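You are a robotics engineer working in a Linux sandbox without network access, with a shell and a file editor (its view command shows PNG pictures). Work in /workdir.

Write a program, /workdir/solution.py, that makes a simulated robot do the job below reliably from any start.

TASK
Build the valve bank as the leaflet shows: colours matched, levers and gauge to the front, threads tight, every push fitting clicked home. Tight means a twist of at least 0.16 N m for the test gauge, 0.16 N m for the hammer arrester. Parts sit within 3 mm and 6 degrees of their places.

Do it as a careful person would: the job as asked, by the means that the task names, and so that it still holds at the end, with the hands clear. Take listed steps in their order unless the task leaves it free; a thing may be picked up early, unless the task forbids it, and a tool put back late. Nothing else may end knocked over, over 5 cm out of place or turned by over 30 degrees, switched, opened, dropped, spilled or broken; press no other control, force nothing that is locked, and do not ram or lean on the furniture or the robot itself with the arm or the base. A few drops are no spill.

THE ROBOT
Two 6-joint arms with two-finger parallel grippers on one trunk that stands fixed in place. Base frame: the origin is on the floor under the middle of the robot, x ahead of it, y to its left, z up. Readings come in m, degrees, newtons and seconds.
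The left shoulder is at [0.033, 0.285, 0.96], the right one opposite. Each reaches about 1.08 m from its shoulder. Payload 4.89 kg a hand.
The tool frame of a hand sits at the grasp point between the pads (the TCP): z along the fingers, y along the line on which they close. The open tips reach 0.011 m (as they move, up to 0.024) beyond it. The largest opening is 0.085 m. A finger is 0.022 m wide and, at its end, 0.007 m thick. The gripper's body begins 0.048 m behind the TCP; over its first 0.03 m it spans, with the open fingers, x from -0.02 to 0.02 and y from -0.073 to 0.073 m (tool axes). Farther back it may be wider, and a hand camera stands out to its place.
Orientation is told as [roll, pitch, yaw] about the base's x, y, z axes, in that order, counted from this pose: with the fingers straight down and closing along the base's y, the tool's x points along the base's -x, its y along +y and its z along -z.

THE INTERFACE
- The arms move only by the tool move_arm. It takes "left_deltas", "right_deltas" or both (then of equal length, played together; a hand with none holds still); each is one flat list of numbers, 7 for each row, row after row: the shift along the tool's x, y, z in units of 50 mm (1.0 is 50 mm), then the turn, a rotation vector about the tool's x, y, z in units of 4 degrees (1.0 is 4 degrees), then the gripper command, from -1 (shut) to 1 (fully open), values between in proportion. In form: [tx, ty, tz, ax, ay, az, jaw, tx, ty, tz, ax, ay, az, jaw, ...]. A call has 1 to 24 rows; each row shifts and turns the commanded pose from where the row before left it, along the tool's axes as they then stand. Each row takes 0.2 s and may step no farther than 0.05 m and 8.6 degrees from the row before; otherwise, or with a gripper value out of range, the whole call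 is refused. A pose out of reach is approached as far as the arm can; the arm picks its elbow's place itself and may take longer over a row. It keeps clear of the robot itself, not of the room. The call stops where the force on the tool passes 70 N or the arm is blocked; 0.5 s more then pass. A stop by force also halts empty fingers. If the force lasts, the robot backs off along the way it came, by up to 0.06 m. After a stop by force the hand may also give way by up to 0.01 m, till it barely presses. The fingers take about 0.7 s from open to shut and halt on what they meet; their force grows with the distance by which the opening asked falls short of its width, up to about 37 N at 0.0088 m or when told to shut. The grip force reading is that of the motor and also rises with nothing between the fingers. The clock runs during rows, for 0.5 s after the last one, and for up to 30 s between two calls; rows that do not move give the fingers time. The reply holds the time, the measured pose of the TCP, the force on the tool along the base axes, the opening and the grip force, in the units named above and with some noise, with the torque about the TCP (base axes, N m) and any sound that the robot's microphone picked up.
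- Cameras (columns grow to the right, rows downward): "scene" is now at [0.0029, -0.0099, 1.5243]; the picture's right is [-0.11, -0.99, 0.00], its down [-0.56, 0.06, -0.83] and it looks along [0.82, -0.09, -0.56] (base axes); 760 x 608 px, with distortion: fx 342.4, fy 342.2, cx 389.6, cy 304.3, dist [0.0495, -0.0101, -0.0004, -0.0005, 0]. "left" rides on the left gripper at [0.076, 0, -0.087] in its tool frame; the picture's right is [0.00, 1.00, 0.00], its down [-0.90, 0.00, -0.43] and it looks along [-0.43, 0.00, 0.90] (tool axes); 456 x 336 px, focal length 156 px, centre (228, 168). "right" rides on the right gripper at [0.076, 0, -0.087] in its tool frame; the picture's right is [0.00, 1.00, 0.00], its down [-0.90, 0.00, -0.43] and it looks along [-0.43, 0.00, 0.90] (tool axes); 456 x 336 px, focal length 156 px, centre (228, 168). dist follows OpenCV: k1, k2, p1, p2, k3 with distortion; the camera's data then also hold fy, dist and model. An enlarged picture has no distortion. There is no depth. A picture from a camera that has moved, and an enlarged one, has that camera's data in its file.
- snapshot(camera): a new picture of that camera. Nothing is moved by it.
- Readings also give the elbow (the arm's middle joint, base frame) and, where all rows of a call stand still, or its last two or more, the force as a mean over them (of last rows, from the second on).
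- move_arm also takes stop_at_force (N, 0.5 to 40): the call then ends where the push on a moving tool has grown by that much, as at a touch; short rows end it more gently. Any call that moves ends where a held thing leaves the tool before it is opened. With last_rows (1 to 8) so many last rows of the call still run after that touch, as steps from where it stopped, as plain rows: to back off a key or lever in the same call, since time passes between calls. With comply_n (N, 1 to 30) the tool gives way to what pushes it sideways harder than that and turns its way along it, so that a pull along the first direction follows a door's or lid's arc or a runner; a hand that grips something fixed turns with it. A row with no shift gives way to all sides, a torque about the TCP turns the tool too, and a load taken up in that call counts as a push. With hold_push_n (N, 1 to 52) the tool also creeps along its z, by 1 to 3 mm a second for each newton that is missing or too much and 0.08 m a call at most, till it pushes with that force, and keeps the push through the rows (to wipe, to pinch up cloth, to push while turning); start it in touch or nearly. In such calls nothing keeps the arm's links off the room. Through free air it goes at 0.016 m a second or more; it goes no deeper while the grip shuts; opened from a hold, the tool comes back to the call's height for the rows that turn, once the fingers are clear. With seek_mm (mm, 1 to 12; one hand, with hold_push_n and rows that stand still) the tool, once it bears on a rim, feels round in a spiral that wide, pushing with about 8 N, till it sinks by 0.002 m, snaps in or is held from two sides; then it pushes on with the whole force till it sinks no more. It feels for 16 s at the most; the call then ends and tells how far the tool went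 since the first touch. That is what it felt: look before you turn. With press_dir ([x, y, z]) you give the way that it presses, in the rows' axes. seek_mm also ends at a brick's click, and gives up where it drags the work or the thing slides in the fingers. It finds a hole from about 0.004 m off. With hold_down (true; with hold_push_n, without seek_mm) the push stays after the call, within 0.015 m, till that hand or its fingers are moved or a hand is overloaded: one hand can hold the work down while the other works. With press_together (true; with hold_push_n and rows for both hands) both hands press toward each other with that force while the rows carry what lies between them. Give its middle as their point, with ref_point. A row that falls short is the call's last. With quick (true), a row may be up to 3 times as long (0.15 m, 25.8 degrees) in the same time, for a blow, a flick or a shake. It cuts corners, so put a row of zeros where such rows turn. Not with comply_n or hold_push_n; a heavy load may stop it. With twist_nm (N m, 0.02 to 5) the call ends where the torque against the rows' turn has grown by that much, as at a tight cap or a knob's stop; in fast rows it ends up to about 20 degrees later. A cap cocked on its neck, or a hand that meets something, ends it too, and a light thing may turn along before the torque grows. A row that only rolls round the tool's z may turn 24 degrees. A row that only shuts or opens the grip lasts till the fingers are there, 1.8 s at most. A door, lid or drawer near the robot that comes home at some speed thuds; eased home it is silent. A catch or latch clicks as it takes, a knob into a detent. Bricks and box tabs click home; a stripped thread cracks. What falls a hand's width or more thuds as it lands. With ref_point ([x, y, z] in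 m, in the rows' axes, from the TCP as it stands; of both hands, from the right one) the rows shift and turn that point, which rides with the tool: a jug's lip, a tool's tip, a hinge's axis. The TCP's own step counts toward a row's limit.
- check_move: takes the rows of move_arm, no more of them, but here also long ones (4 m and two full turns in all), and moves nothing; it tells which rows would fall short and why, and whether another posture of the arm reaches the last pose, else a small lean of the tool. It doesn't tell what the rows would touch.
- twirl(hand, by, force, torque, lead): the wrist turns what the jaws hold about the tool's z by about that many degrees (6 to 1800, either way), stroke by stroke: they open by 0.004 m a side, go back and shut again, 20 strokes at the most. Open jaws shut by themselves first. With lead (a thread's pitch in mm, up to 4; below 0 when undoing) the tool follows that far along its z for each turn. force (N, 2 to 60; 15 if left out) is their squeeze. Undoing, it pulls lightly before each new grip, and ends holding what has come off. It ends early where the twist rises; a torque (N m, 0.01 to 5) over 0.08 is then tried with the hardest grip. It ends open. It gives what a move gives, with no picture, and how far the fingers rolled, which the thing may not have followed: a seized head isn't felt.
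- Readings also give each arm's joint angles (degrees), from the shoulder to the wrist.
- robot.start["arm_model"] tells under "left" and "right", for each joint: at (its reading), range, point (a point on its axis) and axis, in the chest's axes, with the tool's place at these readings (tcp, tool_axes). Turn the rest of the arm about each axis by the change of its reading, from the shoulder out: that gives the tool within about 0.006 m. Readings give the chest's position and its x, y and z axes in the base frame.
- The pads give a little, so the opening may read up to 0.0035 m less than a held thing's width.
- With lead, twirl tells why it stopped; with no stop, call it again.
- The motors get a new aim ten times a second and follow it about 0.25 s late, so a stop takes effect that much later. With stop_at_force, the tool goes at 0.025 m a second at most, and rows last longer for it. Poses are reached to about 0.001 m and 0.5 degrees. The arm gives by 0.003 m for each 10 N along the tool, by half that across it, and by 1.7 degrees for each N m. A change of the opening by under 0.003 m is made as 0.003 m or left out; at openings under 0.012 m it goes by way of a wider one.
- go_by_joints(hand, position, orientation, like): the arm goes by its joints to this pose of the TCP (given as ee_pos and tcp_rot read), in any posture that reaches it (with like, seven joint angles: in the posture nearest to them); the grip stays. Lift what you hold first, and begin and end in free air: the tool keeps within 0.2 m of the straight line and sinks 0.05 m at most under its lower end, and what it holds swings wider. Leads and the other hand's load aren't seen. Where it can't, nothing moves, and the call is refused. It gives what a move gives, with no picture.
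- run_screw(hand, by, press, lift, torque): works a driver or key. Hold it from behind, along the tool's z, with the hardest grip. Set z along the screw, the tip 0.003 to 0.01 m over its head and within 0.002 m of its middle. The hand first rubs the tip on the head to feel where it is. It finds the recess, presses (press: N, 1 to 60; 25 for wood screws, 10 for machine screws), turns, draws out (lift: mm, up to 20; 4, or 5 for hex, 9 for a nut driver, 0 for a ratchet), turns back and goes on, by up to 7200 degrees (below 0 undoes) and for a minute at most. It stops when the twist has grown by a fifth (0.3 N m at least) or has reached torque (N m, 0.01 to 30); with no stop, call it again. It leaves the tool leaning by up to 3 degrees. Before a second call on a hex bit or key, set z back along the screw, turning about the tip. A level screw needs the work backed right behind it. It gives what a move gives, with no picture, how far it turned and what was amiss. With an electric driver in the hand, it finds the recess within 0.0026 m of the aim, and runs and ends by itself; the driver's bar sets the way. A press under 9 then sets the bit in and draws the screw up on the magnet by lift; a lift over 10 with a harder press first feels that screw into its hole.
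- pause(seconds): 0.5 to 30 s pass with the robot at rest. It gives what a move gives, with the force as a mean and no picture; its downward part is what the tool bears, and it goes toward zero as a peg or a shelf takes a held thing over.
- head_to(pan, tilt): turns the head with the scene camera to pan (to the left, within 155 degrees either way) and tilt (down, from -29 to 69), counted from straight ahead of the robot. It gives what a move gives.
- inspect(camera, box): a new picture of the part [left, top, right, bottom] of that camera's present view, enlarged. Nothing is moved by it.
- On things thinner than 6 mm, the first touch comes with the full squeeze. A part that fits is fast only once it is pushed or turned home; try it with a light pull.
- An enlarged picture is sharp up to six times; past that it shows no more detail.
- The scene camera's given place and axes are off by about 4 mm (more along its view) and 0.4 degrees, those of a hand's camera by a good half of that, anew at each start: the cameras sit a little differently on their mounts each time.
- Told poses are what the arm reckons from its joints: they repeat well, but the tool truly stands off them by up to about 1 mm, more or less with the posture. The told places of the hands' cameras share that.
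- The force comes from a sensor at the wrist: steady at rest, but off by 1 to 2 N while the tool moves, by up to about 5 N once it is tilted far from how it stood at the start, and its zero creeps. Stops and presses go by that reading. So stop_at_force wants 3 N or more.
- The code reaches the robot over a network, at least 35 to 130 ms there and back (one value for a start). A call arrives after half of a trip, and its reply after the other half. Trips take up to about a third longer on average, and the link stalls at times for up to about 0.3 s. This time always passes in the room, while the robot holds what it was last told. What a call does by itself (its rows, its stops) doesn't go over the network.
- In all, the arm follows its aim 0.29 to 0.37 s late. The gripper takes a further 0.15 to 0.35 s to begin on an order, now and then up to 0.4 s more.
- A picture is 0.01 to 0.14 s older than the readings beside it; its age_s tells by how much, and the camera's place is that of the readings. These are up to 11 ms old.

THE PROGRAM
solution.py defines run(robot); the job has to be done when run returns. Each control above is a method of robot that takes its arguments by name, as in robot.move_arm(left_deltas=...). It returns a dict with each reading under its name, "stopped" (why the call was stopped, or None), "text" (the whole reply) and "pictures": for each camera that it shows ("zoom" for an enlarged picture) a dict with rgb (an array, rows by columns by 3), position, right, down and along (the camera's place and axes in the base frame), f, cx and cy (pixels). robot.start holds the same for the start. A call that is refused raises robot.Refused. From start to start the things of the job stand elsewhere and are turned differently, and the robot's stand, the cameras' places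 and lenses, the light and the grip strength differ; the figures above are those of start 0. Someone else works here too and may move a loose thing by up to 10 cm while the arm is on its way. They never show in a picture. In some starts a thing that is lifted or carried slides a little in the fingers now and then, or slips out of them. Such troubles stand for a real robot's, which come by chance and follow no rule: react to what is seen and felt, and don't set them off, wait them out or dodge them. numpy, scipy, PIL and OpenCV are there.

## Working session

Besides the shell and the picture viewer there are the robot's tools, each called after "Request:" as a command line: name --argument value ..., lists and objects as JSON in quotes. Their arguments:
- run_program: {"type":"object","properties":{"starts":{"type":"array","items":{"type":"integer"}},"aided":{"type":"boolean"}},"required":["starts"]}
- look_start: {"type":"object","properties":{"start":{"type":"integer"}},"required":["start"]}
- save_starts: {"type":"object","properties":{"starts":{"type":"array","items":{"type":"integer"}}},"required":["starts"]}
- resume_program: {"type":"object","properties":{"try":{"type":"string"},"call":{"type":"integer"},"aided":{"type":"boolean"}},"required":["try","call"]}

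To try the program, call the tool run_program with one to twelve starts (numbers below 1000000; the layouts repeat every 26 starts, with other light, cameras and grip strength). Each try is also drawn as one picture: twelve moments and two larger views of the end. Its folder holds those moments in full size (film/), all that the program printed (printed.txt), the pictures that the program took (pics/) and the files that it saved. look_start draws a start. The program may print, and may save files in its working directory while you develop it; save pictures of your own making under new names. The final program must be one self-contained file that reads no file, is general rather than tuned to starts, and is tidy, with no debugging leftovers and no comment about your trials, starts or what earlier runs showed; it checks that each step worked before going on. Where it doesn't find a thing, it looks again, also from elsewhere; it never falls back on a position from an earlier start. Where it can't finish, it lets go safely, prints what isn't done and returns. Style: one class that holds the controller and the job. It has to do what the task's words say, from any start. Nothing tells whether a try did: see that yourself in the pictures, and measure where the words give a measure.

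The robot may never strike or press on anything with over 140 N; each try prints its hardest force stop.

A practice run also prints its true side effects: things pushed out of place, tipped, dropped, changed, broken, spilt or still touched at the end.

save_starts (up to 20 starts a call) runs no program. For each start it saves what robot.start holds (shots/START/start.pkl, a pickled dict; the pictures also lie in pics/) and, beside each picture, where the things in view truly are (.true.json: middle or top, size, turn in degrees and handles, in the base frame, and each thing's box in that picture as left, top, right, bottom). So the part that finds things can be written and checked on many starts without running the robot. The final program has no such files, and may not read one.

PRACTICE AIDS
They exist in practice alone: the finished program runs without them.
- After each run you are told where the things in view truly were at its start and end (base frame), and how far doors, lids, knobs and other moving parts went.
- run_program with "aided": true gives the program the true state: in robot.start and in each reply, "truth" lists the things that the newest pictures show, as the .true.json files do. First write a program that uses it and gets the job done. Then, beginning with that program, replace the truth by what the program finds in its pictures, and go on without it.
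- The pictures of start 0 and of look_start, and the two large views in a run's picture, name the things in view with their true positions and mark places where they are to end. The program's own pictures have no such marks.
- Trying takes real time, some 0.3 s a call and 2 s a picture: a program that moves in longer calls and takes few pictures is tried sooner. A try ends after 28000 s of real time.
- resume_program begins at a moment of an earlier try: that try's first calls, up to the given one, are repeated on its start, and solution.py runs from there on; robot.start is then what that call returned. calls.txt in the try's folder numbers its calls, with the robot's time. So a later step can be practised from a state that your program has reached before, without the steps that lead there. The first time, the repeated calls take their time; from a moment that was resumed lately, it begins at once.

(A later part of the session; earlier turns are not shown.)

```bash
cd /workdir && ls -la . dev data runs | head -120 && wc -l dev/*.py
```

```text
.:
total 48
drwxr-xr-x  8 agent agent  4096 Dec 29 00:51 .
drwxr-xr-x 22 root  root   4096 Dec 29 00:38 ..
drwxr-xr-x  2 agent agent  4096 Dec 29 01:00 data
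drwxr-xr-x  2 agent agent  4096 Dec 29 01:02 dev
drwxr-xr-x  2 agent agent  4096 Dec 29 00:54 pics
drwxr-xr-x 11 agent agent  4096 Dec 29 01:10 runs
drwxr-xr-x 35 agent agent  4096 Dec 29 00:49 shots
-rw-r--r--  1 agent agent 16010 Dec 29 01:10 solution.py
drwxr-xr-x  3 agent agent  4096 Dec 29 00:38 start0

data:
total 24
drwxr-xr-x 2 agent agent 4096 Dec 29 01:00 .
drwxr-xr-x 8 agent agent 4096 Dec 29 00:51 ..
-rw-r--r-- 1 agent agent 2040 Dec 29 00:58 P0.pkl
-rw-r--r-- 1 agent agent 2040 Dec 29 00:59 P1.pkl
-rw-r--r-- 1 agent agent 4334 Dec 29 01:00 coarse.pkl

dev:
total 68
drwxr-xr-x 2 agent agent 4096 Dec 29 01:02 .
drwxr-xr-x 8 agent agent 4096 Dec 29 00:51 ..
-rw-r--r-- 1 agent agent 2656 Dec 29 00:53 base0.py
-rw-r--r-- 1 agent agent  971 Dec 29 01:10 e1.py
-rw-r--r-- 1 agent agent  688 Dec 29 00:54 mont.py
-rw-r--r-- 1 agent agent 6711 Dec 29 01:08 p1_geom.py
-rw-r--r-- 1 agent agent 5459 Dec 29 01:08 p2_arm.py
-rw-r--r-- 1 agent agent 3676 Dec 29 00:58 shapefit.py
-rw-r--r-- 1 agent agent  273 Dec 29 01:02 show.py
-rw-r--r-- 1 agent agent 1128 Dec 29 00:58 t1.py
-rw-r--r-- 1 agent agent 2257 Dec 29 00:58 t2.py
-rw-r--r-- 1 agent agent 2792 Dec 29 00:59 t2b.py
-rw-r--r-- 1 agent agent 3862 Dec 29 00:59 t3.py
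-rw-r--r-- 1 agent agent 1549 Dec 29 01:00 t4.py
-rw-r--r-- 1 agent agent 2869 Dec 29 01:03 xp.py

runs:
total 44
drwxr-xr-x 11 agent agent 4096 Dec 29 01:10 .
drwxr-xr-x  8 agent agent 4096 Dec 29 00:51 ..
drwxr-xr-x  3 agent agent 4096 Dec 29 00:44 002_start1
drwxr-xr-x  4 agent agent 4096 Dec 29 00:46 003_start1
drwxr-xr-x  4 agent agent 4096 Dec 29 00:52 005_start0
drwxr-xr-x  4 agent agent 4096 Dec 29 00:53 006_start0
drwxr-xr-x  4 agent agent 4096 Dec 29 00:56 007_start0
drwxr-xr-x  4 agent agent 4096 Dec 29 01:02 008_start0
drwxr-xr-x  4 agent agent 4096 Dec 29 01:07 009_start0
drwxr-xr-x  4 agent agent 4096 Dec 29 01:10 010_start0
drwxr-xr-x  4 agent agent 4096 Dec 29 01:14 011_start0
   53 dev/base0.py
   20 dev/e1.py
   12 dev/mont.py
  160 dev/p1_geom.py
  107 dev/p2_arm.py
   66 dev/shapefit.py
    5 dev/show.py
   12 dev/t1.py
   34 dev/t2.py
   45 dev/t2b.py
   49 dev/t3.py
   19 dev/t4.py
   43 dev/xp.py
  625 total
```

```bash
cd /workdir && cat dev/p1_geom.py dev/p2_arm.py
```

```text
import functools
import itertools
from types import SimpleNamespace as Record

import cv2
import numpy as np
from scipy.spatial.transform import Rotation

MM = 0.001
X, Y, Z = np.eye(3)


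# ---------------------------------------------------------------- frames

def unit(v):
    v = np.asarray(v, float)
    return v / np.maximum(np.linalg.norm(v, axis=-1, keepdims=True), 1e-12)


def frame(origin=(0, 0, 0), axes=np.eye(3)):
    """A 4 x 4 pose from its origin and the matrix of its axes."""
    pose = np.eye(4)
    pose[:3, :3], pose[:3, 3] = axes, origin
    return pose


def shift(x=0.0, y=0.0, z=0.0):
    return frame((x, y, z))


def turn(axis, degrees):
    return frame(axes=Rotation.from_rotvec(unit(axis) * np.radians(degrees)).as_matrix())


def nudge(step):
    """The pose of a shift (m) and a rotation vector (radians)."""
    return frame(step[:3], cv2.Rodrigues(np.array(step[3:6], float))[0])


def inverse(pose):
    return frame(-pose[:3, :3].T @ pose[:3, 3], pose[:3, :3].T)


def carry(pose, points):
    return np.asarray(points, float) @ pose[:3, :3].T + pose[:3, 3]


def aimed(origin, z, x):
    """The pose whose z axis is given and whose x axis is as near as can be to x."""
    z = unit(z)
    y = unit(np.cross(z, x))
    return frame(origin, np.column_stack([np.cross(y, z), y, z]))


def heading(degrees):
    return np.array([np.cos(np.radians(degrees)), np.sin(np.radians(degrees)), 0.0])


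def angle(a, b):
    return np.degrees(np.arccos(np.clip(unit(a) @ unit(b), -1, 1)))


def rotation_between(a, b):
    """Rotation vector, in a's axes and in degrees, that turns pose a to pose b."""
    return Rotation.from_matrix(a[:3, :3].T @ b[:3, :3]).as_rotvec(degrees=True)


# ---------------------------------------------------------------- shapes made of convex solids

def solid(paint, z0, z1, r0, r1=None, sides=24, at=np.eye(4), rims=(True, True), stretch=(1, 1)):
    """A prism or frustum about z, given in mm, with its face planes and its edges."""
    turns = (np.arange(sides) + 0.5) * 2 * np.pi / sides
    ring = np.column_stack([np.cos(turns) * stretch[0], np.sin(turns) * stretch[1]])
    low = carry(at, np.column_stack([ring * r0, np.full(sides, z0)]) * MM)
    high = carry(at, np.column_stack([ring * (r0 if r1 is None else r1), np.full(sides, z1)]) * MM)
    low_next, high_next = np.roll(low, -1, 0), np.roll(high, -1, 0)
    flanks = unit(np.cross(low_next - low, high - low))
    up = np.tile(at[:3, 2], (sides, 1))
    normals = np.vstack([flanks, -up[:1], up[:1]])
    return Record(paint=paint, corners=np.vstack([low, high]), normals=normals,
                  offsets=(normals * np.vstack([low, low[:1], high[:1]])).sum(1),
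                  a=np.vstack([low, low, high]), b=np.vstack([high, low_next, high_next]),
                  face1=np.vstack([flanks] * 3), face2=np.vstack([np.roll(flanks, 1, 0), -up, up]),
                  sharp=np.repeat([sides <= 6, *rims], sides),
                  usable=np.repeat([True, *rims], sides))


def block(paint, xs, ys, zs, at=np.eye(4)):
    half = (xs[1] - xs[0]) / 2, (ys[1] - ys[0]) / 2
    return solid(paint, *zs, np.sqrt(2), sides=4, stretch=half,
                 at=at @ shift(np.mean(xs) * MM, np.mean(ys) * MM))


def lathe(paint, profile, at=np.eye(4)):
    """The solids of a turned part whose profile is a list of (height, radius)."""
    slopes = [np.degrees(np.arctan2(r1 - r0, z1 - z0)) for (z0, r0), (z1, r1) in zip(profile, profile[1:])]
    rims = [True] + [abs(a - b) > 30 for a, b in zip(slopes, slopes[1:])] + [True]
    return [solid(paint, z0, z1, r0, r1, at=at, rims=rims[i:i + 2])
            for i, ((z0, r0), (z1, r1)) in enumerate(zip(profile, profile[1:]))]


def mouth(z, radius, up=True, at=np.eye(4)):
    """The opening of a bore, as a thin disc on an end face."""
    z0, z1 = (z - 0.1, z + 0.02) if up else (z - 0.02, z + 0.1)
    return solid("bore", z0, z1, radius, at=at, rims=(not up, up))


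def shape(*solids):
    joined = {key: np.concatenate([getattr(s, key) for s in solids])
              for key in ("corners", "a", "b", "face1", "face2", "sharp", "usable")}
    owner = np.concatenate([np.full(len(s.a), i) for i, s in enumerate(solids)])
    lengths = np.linalg.norm(joined["b"] - joined["a"], axis=1)
    beads = [np.linspace(a, b, 2 + int(n / (7 * MM))) for a, b, n in zip(joined["a"], joined["b"], lengths)]
    beads = np.vstack(beads)
    beads = beads[np.unique(np.round(beads / (3 * MM)), axis=0, return_index=True)[1]]
    low, high = joined["corners"].min(0), joined["corners"].max(0)
    return Record(solids=solids, owner=owner, beads=beads, middle=(low + high) / 2, half=(high - low) / 2, **joined)


def hides(body, points, eye):
    """Which points a shape hides from an eye, all in the shape's frame."""
    hidden = np.zeros(len(points), bool)
    rays = eye - points
    for s in body.solids:
        room = s.offsets - 0.15 * MM - points @ s.normals.T
        rate = rays @ s.normals.T
        cut = room / np.where(np.abs(rate) < 1e-12, 1e-12, rate)
        enter = np.where(rate < 0, cut, 0).max(1)
        leave = np.where(rate >= 0, cut, 1).min(1)
        hidden |= np.maximum(enter, 0) < np.minimum(leave, 1)
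    return hidden


def outline(body, eye, spacing):
    """Points on the edges that show from an eye, with their edges and their places along them."""
    front1 = (body.face1 * (eye - body.a)).sum(1) > 0
    front2 = (body.face2 * (eye - body.a)).sum(1) > 0
    edges = np.flatnonzero(body.usable & ((front1 != front2) | (body.sharp & front1)))
    counts = np.maximum(1, np.round(np.linalg.norm(body.b - body.a, axis=1)[edges] / spacing)).astype(int)
    edge = np.repeat(edges, counts)
    along = (np.arange(len(edge)) - np.repeat(np.cumsum(counts) - counts, counts) + 0.5) / np.repeat(counts, counts)
    points = body.a[edge] + (body.b - body.a)[edge] * along[:, None]
    seen = ~hides(body, points, eye)
    return points[seen], edge[seen], along[seen], (front1 != front2)[edge[seen]]


def clearance(body, points):
    """For each point its distance from the shape (a lower bound; negative inside)."""
    return np.min([(points @ s.normals.T - s.offsets).max(1) for s in body.solids], axis=0)


def gap(first, first_pose, second, second_pose, enough=0.03):
    """About how far two placed shapes are apart, up to a distance that is enough."""
    least = enough
    relative = inverse(first_pose) @ second_pose
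    for body, points in ((first, carry(relative, second.beads)), (second, carry(inverse(relative), first.beads))):
        points = points[(np.abs(points - body.middle) < body.half + least).all(1)]
        if len(points):
            least = min(least, clearance(body, points).min())
    return least


# ---------------------------------------------------------------- the arms

HANDS = ("left", "right")
SIDE = {"left": 1, "right": -1}
DOWN = np.diag([-1.0, 1.0, -1.0])
UPPER_ARM, FOREARM, SIDESTEP, WRIST_LINK, HAND_LENGTH = 0.425, 0.392, 0.134, 0.100, 0.242
FULL_OPENING = 0.085


def other(hand):
    return "right" if hand == "left" else "left"


def shoulder(hand):
    return np.array([0.06, 0.42 * SIDE[hand], 0.96])


def posture(hand, pose):
    """The elbow-up posture for a tool pose; its slack is how far (degrees) it is from any limit."""
    side, z = SIDE[hand], pose[:3, 2]
    knuckle = pose[:3, 3] - HAND_LENGTH * z
    dx, dy, _ = knuckle - shoulder(hand)
    pan = np.degrees(np.arctan2(dy, dx) + side * np.arcsin(min(1, SIDESTEP / np.hypot(dx, dy))))
    ahead, across = heading(pan), heading(pan + 90)
    link = unit(np.cross(z, across))
    wrist = knuckle - WRIST_LINK * link + side * SIDESTEP * across
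    out, up = (wrist - shoulder(hand)) @ ahead, wrist[2] - shoulder(hand)[2]
    bend = np.arccos(np.clip((out ** 2 + up ** 2 - UPPER_ARM ** 2 - FOREARM ** 2) / (2 * UPPER_ARM * FOREARM), -1, 1))
    lean = np.arctan2(out, up) - np.arctan2(FOREARM * np.sin(bend), UPPER_ARM + FOREARM * np.cos(bend))
    elbow = shoulder(hand) + UPPER_ARM * (np.sin(lean) * ahead + np.cos(lean) * Z)
    roll = np.degrees(np.arctan2(side * np.cross(link, pose[:3, 0]) @ z, -link @ pose[:3, 0]))
    fold = np.degrees(lean + bend + np.arctan2(link[2], link @ ahead))
    slack = min(np.degrees(bend) - 14, 150 - np.degrees(bend), 172 - abs(roll), fold + 20, 205 - fold,
                70 - abs(np.degrees(np.arcsin(z @ across))))
    return Record(slack=slack, roll=roll, link=link, elbow=elbow, wrist=wrist, knuckle=knuckle,
                  hub=knuckle - WRIST_LINK * link)


def rolled(hand, origin, z, roll):
    """The tool pose with this place and direction at which the last joint reads roll."""
    pose = aimed(origin, z, np.cross(z, [0.3, 0.9, 0.1]))
    return aimed(origin, z, -posture(hand, pose).link) @ turn(Z, -SIDE[hand] * roll)


def route(hand, start, goal, pace=0.04, swing=7.5):
    """Tool poses in a straight line to a goal, rolling the way that the last joint allows."""
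    rolls = posture(hand, start).roll, posture(hand, goal).roll
    count = max(1, np.linalg.norm(goal[:3, 3] - start[:3, 3]) / pace)
    while True:
        shares = np.linspace(0, 1, int(np.ceil(count)) + 1)
        poses = [rolled(hand, start[:3, 3] * (1 - s) + goal[:3, 3] * s, start[:3, 2] * (1 - s) + goal[:3, 2] * s,
                        rolls[0] * (1 - s) + rolls[1] * s) for s in shares]
        widest = max(np.linalg.norm(rotation_between(a, b)) for a, b in zip(poses, poses[1:]))
        if widest <= swing:
            return poses[1:]
        count = max(count + 1, count * widest / swing)


def line(start, goal, pace=0.04, swing=7.5):
    """Tool poses in a straight line to a goal that is turned only a little."""
    spin = rotation_between(start, goal)
    count = int(np.ceil(max(1, np.linalg.norm(goal[:3, 3] - start[:3, 3]) / pace, np.linalg.norm(spin) / swing)))
    return [frame(start[:3, 3] * (1 - s) + goal[:3, 3] * s, start[:3, :3]) @ nudge([0, 0, 0, *np.radians(spin) * s])
            for s in np.linspace(0, 1, count + 1)[1:]]


def tip_reach(opening):
    """How far the fingertips reach beyond the TCP at an opening."""
    return np.sqrt(0.0575 ** 2 - (opening / 2 - 0.0057) ** 2) - 0.033


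@functools.lru_cache(maxsize=None)
def gripper(opening_mm):
    """The shape of a hand, in its tool frame."""
    half, tip = opening_mm / 2, tip_reach(opening_mm * MM) / MM

    def link(start, end, width, at):
        span = np.subtract(end, start)
        at = at @ aimed((0, start[0] * MM, start[1] * MM), (0, *span), X)
        return block("black", (-width, width), (-6, 6), (-5, np.hypot(*span) + 5), at)

    solids = [block("black", (-20, 20), (-24, 24), (-70, -49)), block("black", (-22, 22), (-42, 42), (-96, -64)),
              solid("black", -200, -94, 39, sides=12), block("black", (-52, -26), (-17, 17), (-124, -84)),
              block("camera", (62, 100), (-17, 17), (-118, -80)), block("camera", (30, 64), (-6, 6), (-126, -104))]
    for at in (np.eye(4), turn(Z, 180)):
        joint, knuckle = (half + 7.5, tip - 44.5), (half + 25.5, tip - 51)
        crank = (55 + opening_mm / 12, -63.5 - opening_mm * 0.28)
        solids += [block("pad", (-11, 11), (half, half + 7), (tip - 37.5, tip), at),
                   block("black", (-8, 8), (half + 7, half + 12.5), (tip - 42, tip - 5), at),
                   link((13.2, -77.5), joint, 19, at), link(joint, knuckle, 14, at), link(crank, knuckle, 14, at)]
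    return shape(*solids)


def arm_spheres(hand, pose):
    """Middles and radii of spheres that cover the forearm and the wrist."""
    arm = posture(hand, pose)
    chain = [arm.elbow, arm.wrist, arm.hub, arm.knuckle, pose[:3, 3] - 0.16 * pose[:3, 2]]
    middles = [a + (b - a) * s for a, b, n in zip(chain, chain[1:], (6, 2, 2, 2)) for s in np.arange(n) / n]
    return np.array(middles + chain[-1:]), np.array([0.06] * 10 + [0.05, 0.045, 0.04])


def grasp_at(height, azimuth, tilt, depth=0.012):
    """A tool pose in a part's frame. The pads close across the part's axis at this height, the
    hand coming from above (tilt 0) or from the side (tilt 90) and pointing along the azimuth."""
    return shift(z=height) @ turn(Z, azimuth) @ turn(Y, -tilt) @ frame(axes=DOWN) @ shift(z=-depth)
```

```bash
cd /workdir && cat dev/xp.py dev/e1.py; cat runs/010_start0/solution.py | tail -90
```

```text
import pickle, time
np.set_printoptions(precision=4,suppress=True,linewidth=160)
def lookpose(eye,target,down):
    a=unit(np.array(target)-eye); T=aimed(eye,a,np.cross(down,a))
    return T@inverse(MOUNT)
MOUNT=aimed((0.0755,0,-0.0878),(-0.430,0,0.903),Y)
class C:
    def __init__(s,robot):
        s.robot=robot; s.r=robot.start; s.jaw={h:(1.0 if s.r[h+'_finger_force']<5 else -1.0) for h in HANDS}; s.out={}
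    def pose(s,h):
        return frame(s.r[h+'_ee_pos'],Rotation.from_euler('xyz',s.r[h+'_tcp_rot'],degrees=True).as_matrix()@DOWN)
    def play(s,h,poses,start=None,**o):
        poses=[s.pose(h) if start is None else start]+list(poses)
        rows=[[*(inverse(a)@b)[:3,3]/0.05,*rotation_between(a,b)/4,s.jaw[h]] for a,b in zip(poses,poses[1:])]
        for i in range(0,len(rows),24):
            s.r=s.robot.move_arm(**{h+'_deltas':[float(x) for r in rows[i:i+24] for x in r]},**o)
            ex=[l for l in s.r['text'].split('\n') if not any(l.startswith(k) for k in ('left','right','clock','chest','head'))]
            if ex: print('   >>',ex,[k for k in s.r if not any(k.startswith(q) for q in ('left','right','clock','chest','head','text','truth','pictures','stopped'))])
            if s.r['stopped']: break
        return s.r
    def go(s,h,T,**o): return s.play(h,route(h,s.pose(h),T),**o)
    def lin(s,h,T,pace=0.02,**o): return s.play(h,line(s.pose(h),T,pace),**o)
    def rel(s,h,d,pace=0.02,**o): return s.lin(h,shift(*d)@s.pose(h),pace,**o)
    def still(s,h,n=2,**o): return s.play(h,[s.pose(h)]*n,**o)
    def fine(s,h,T):
        s.lin(h,T); s.still(h); s.lin(h,T); s.still(h)
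    def grip(s,h,w):
        s.jaw[h]=float(np.clip(w/0.0425-1,-1,1)); s.still(h,1)
    def say(s,h,tag=''):
        r=s.r; extra=[l for l in r['text'].split('\n') if not any(l.startswith(k) for k in ('left','right','clock','chest','head'))]
        print(f"{tag:14s} t={r['clock']} {h[0]} p={r[h+'_ee_pos']} rot={r[h+'_tcp_rot']} F={r[h+'_force']} M={r[h+'_moment']} w={r[h+'_gripper_width']} g={r[h+'_finger_force']}",r['stopped'] or '')
    def shot(s,name,cam,P,half):
        if cam=='scene':
            p=s.robot.start['pictures'].get('scene') or s.robot.snapshot(camera='scene')['pictures']['scene']
            T=frame(p['position'],np.column_stack([p['right'],p['down'],p['along']])); f,cx,cy,k=p['f'],p['cx'],p['cy'],0.8
        else: T=s.pose(cam)@MOUNT; f,cx,cy,k=156.3,228,168,336/456
        q=carry(inverse(T),P); u,v=cx+f*q[0]/q[2],cy+f*q[1]/q[2]; w=f*half/q[2]
        z=s.robot.inspect(camera=cam,box=[int(u-w),int(v-w*k),int(u+w),int(v+w*k)])['pictures']['zoom']
        z['cam']=cam; z['pose']={h:s.pose(h) for h in HANDS}; z['width']={h:s.r[h+'_gripper_width'] for h in HANDS}; s.out[name]=z
        pickle.dump(s.out,open('geo.pkl','wb'))
def vert(x,y,z,yaw=0,tilt=0): return shift(x,y,z)@turn(Z,yaw)@turn(Y,-tilt)@frame(axes=DOWN)
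def run(robot):
    c=C(robot); L='left'
    r=robot.pause(seconds=0.5); c.r=r; c.jaw[L]=-1
    c.rel(L,(0,0,0.02))
    def at(yaw,z): return vert(0.82,0.1523,z,yaw)
    c.go(L,at(150,0.882)); print(posture(L,c.pose(L)).roll)
    c.fine(L,at(150,0.872))
    c.rel(L,(0,0,-0.02),0.004,stop_at_force=4); c.say(L,'touch')
    total=0; done=False
    for stroke in range(7):
        for i in range(6 if stroke else 6):
            P=c.pose(L)
            c.play(L,[P@turn(Z,7.5*k) for k in range(1,5)]+[P@turn(Z,30)]*1,start=P,hold_push_n=4,twist_nm=0.12); total+=30
            r=c.r; print(total,r['left_ee_pos'],r['left_tcp_rot'],r['left_force'],r['left_moment'])
            if r['stopped']: done=True; break
        if done: break
        z=c.pose(L)[2,3]
        c.grip(L,0.085); c.shot(f's{stroke}','scene',(0.82,0.152,0.82),0.07)
        c.go(L,at(150,z)); c.grip(L,0); c.say(L,'regrip')
    c.still(L,3); c.say(L,'end'); c.shot('end','scene',(0.82,0.152,0.82),0.07)


def arm_spheres(hand, pose):
    """Middles and radii of spheres that cover the forearm and the wrist."""
    arm = posture(hand, pose)
    chain = [arm.elbow, arm.wrist, arm.hub, arm.knuckle, pose[:3, 3] - 0.16 * pose[:3, 2]]
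    middles = [a + (b - a) * s for a, b, n in zip(chain, chain[1:], (6, 2, 2, 2)) for s in np.arange(n) / n]
    return np.array(middles + chain[-1:]), np.array([0.06] * 10 + [0.05, 0.045, 0.04])


def grasp_at(height, azimuth, tilt, depth=0.012):
    """A tool pose in a part's frame. The pads close across the part's axis at this height, the
    hand coming from above (tilt 0) or from the side (tilt 90) and pointing along the azimuth."""
    return shift(z=height) @ turn(Z, azimuth) @ turn(Y, -tilt) @ frame(axes=DOWN) @ shift(z=-depth)


import pickle, time
np.set_printoptions(precision=4,suppress=True,linewidth=160)
def lookpose(eye,target,down):
    a=unit(np.array(target)-eye); T=aimed(eye,a,np.cross(down,a))
    return T@inverse(MOUNT)
MOUNT=aimed((0.0755,0,-0.0878),(-0.430,0,0.903),Y)
class C:
    def __init__(s,robot):
        s.robot=robot; s.r=robot.start; s.jaw={h:(1.0 if s.r[h+'_finger_force']<5 else -1.0) for h in HANDS}; s.out={}
    def pose(s,h):
        return frame(s.r[h+'_ee_pos'],Rotation.from_euler('xyz',s.r[h+'_tcp_rot'],degrees=True).as_matrix()@DOWN)
    def play(s,h,poses,start=None,**o):
        poses=[s.pose(h) if start is None else start]+list(poses)
        rows=[[*(inverse(a)@b)[:3,3]/0.05,*rotation_between(a,b)/4,s.jaw[h]] for a,b in zip(poses,poses[1:])]
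        for i in range(0,len(rows),24):
            s.r=s.robot.move_arm(**{h+'_deltas':[float(x) for r in rows[i:i+24] for x in r]},**o)
            ex=[l for l in s.r['text'].split('\n') if not any(l.startswith(k) for k in ('left','right','clock','chest','head'))]
            if ex: print('   >>',ex,[k for k in s.r if not any(k.startswith(q) for q in ('left','right','clock','chest','head','text','truth','pictures','stopped'))])
            if s.r['stopped']: break
        return s.r
    def go(s,h,T,**o): return s.play(h,route(h,s.pose(h),T),**o)
    def lin(s,h,T,pace=0.02,**o): return s.play(h,line(s.pose(h),T,pace),**o)
    def rel(s,h,d,pace=0.02,**o): return s.lin(h,shift(*d)@s.pose(h),pace,**o)
    def still(s,h,n=2,**o): return s.play(h,[s.pose(h)]*n,**o)
    def fine(s,h,T):
        s.lin(h,T); s.still(h); s.lin(h,T); s.still(h)
    def grip(s,h,w):
        s.jaw[h]=float(np.clip(w/0.0425-1,-1,1)); s.still(h,1)
    def say(s,h,tag=''):
        r=s.r; extra=[l for l in r['text'].split('\n') if not any(l.startswith(k) for k in ('left','right','clock','chest','head'))]
        print(f"{tag:14s} t={r['clock']} {h[0]} p={r[h+'_ee_pos']} rot={r[h+'_tcp_rot']} F={r[h+'_force']} M={r[h+'_moment']} w={r[h+'_gripper_width']} g={r[h+'_finger_force']}",r['stopped'] or '')
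    def shot(s,name,cam,P,half):
        if cam=='scene':
            p=s.robot.start['pictures'].get('scene') or s.robot.snapshot(camera='scene')['pictures']['scene']
            T=frame(p['position'],np.column_stack([p['right'],p['down'],p['along']])); f,cx,cy,k=p['f'],p['cx'],p['cy'],0.8
        else: T=s.pose(cam)@MOUNT; f,cx,cy,k=156.3,228,168,336/456
        q=carry(inverse(T),P); u,v=cx+f*q[0]/q[2],cy+f*q[1]/q[2]; w=f*half/q[2]
        z=s.robot.inspect(camera=cam,box=[int(u-w),int(v-w*k),int(u+w),int(v+w*k)])['pictures']['zoom']
        z['cam']=cam; z['pose']={h:s.pose(h) for h in HANDS}; z['width']={h:s.r[h+'_gripper_width'] for h in HANDS}; s.out[name]=z
        pickle.dump(s.out,open('geo.pkl','wb'))
def vert(x,y,z,yaw=0,tilt=0): return shift(x,y,z)@turn(Z,yaw)@turn(Y,-tilt)@frame(axes=DOWN)
def handover_pose(giver,Gg,Gr,spot):
    taker=other(giver); best=None
    for tilt,az,roll in itertools.product((15,30,45),range(0,360,30),range(-150,151,30)):
        z=np.sin(np.radians(tilt))*heading(az)-np.cos(np.radians(tilt))*Z
        Tr=rolled(taker,spot,z,roll); Tg=Tr@inverse(Gr)@Gg
        s=min(posture(taker,Tr).slack,posture(giver,Tg).slack)
        if s<10: continue
        (a,ra),(b,rb)=arm_spheres(taker,Tr),arm_spheres(giver,Tg)
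        d=(np.linalg.norm(a[:,None]-b,axis=2)-ra[:,None]-rb).min(); low=min((a[:,2]-ra).min(),(b[:,2]-rb).min())
        sc=min(s,35)/35+min(d,0.12)/0.12+min(low-0.9,0.08)/0.08
        if best is None or sc>best[0]: best=(sc,s,d,low,Tr,Tg)
    print(best[:4]); return best[4:]
def run(robot):
    c=C(robot); L='left'; R='right'
    P=aimed((0.8057,-0.2927,0.7572),(0.978,-0.194,0.079),(0.005,0.397,0.918))
    Gg=grasp_at(0.046,180,90,0.017); Gr=grasp_at(0.058,90,0)
    print(gap(gripper(50),Gg,gripper(22),Gr),gap(gripper(50),Gg,gripper(36),Gr),(P@Gg)[:3],posture(R,P@Gg).slack)
    c.grip(R,0.068); c.go(R,P@Gg@shift(z=-0.1)); c.lin(R,P@Gg,stop_at_force=8); c.say(R,'at gauge'); c.shot('pre',R,carry(P,(0,0,0.035)),0.06)
    c.grip(R,0); c.say(R,'grip'); c.rel(R,(0,0,0.17)); c.still(R,3); c.say(R,'lifted'); print(c.r['right_mean force']); c.shot('held',R,c.pose(R)[:3,3],0.07)
    Tr,Tg=handover_pose(R,Gg,Gr,np.array([0.70,0.0,0.98])); print(Tr[:3],Tg[:3])
    c.go(R,Tg); c.grip(L,0.038); c.go(L,Tr@shift(z=-0.08)); c.say(L,'before'); c.say(R,'')
    c.shot('L1',L,(Tr@inverse(Gr)@shift(z=0.04))[:3,3],0.07); c.shot('S1','scene',Tr[:3,3],0.12)
    c.lin(L,Tr,stop_at_force=6); c.say(L,'in'); print(np.round(Tr[:3,3],4)); c.say(R,'')
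    c.shot('L2',L,(Tr@inverse(Gr)@shift(z=0.04))[:3,3],0.07); c.shot('S2','scene',Tr[:3,3],0.12)
    c.grip(L,0); c.say(L,'grip'); c.say(R,''); c.grip(R,0.07); c.rel(R,-0.08*Tg[:3,2]); c.say(L,'alone')
    c.shot('L3',L,(Tr@inverse(Gr)@shift(z=0.04))[:3,3],0.07)
    c.go(R,vert(0.55,-0.35,1.1))
    port=shift(0.82,0.1525,0.798)
    T=port@turn(Z,90)@Gr; print(posture(L,T).roll)
    c.go(L,shift(z=0.06)@T); c.lin(L,shift(z=0.006)@T); c.say(L,'over')
    c.shot('L4',L,port[:3,3]+[0,0,0.02],0.04); c.shot('S4','scene',port[:3,3]+[0,0,0.02],0.08)
    c.rel(L,(0,0,-0.022),0.004,stop_at_force=4); c.say(L,'touch'); print(T[:3,3])
    c.shot('S5','scene',port[:3,3]+[0,0,0.02],0.08)
```

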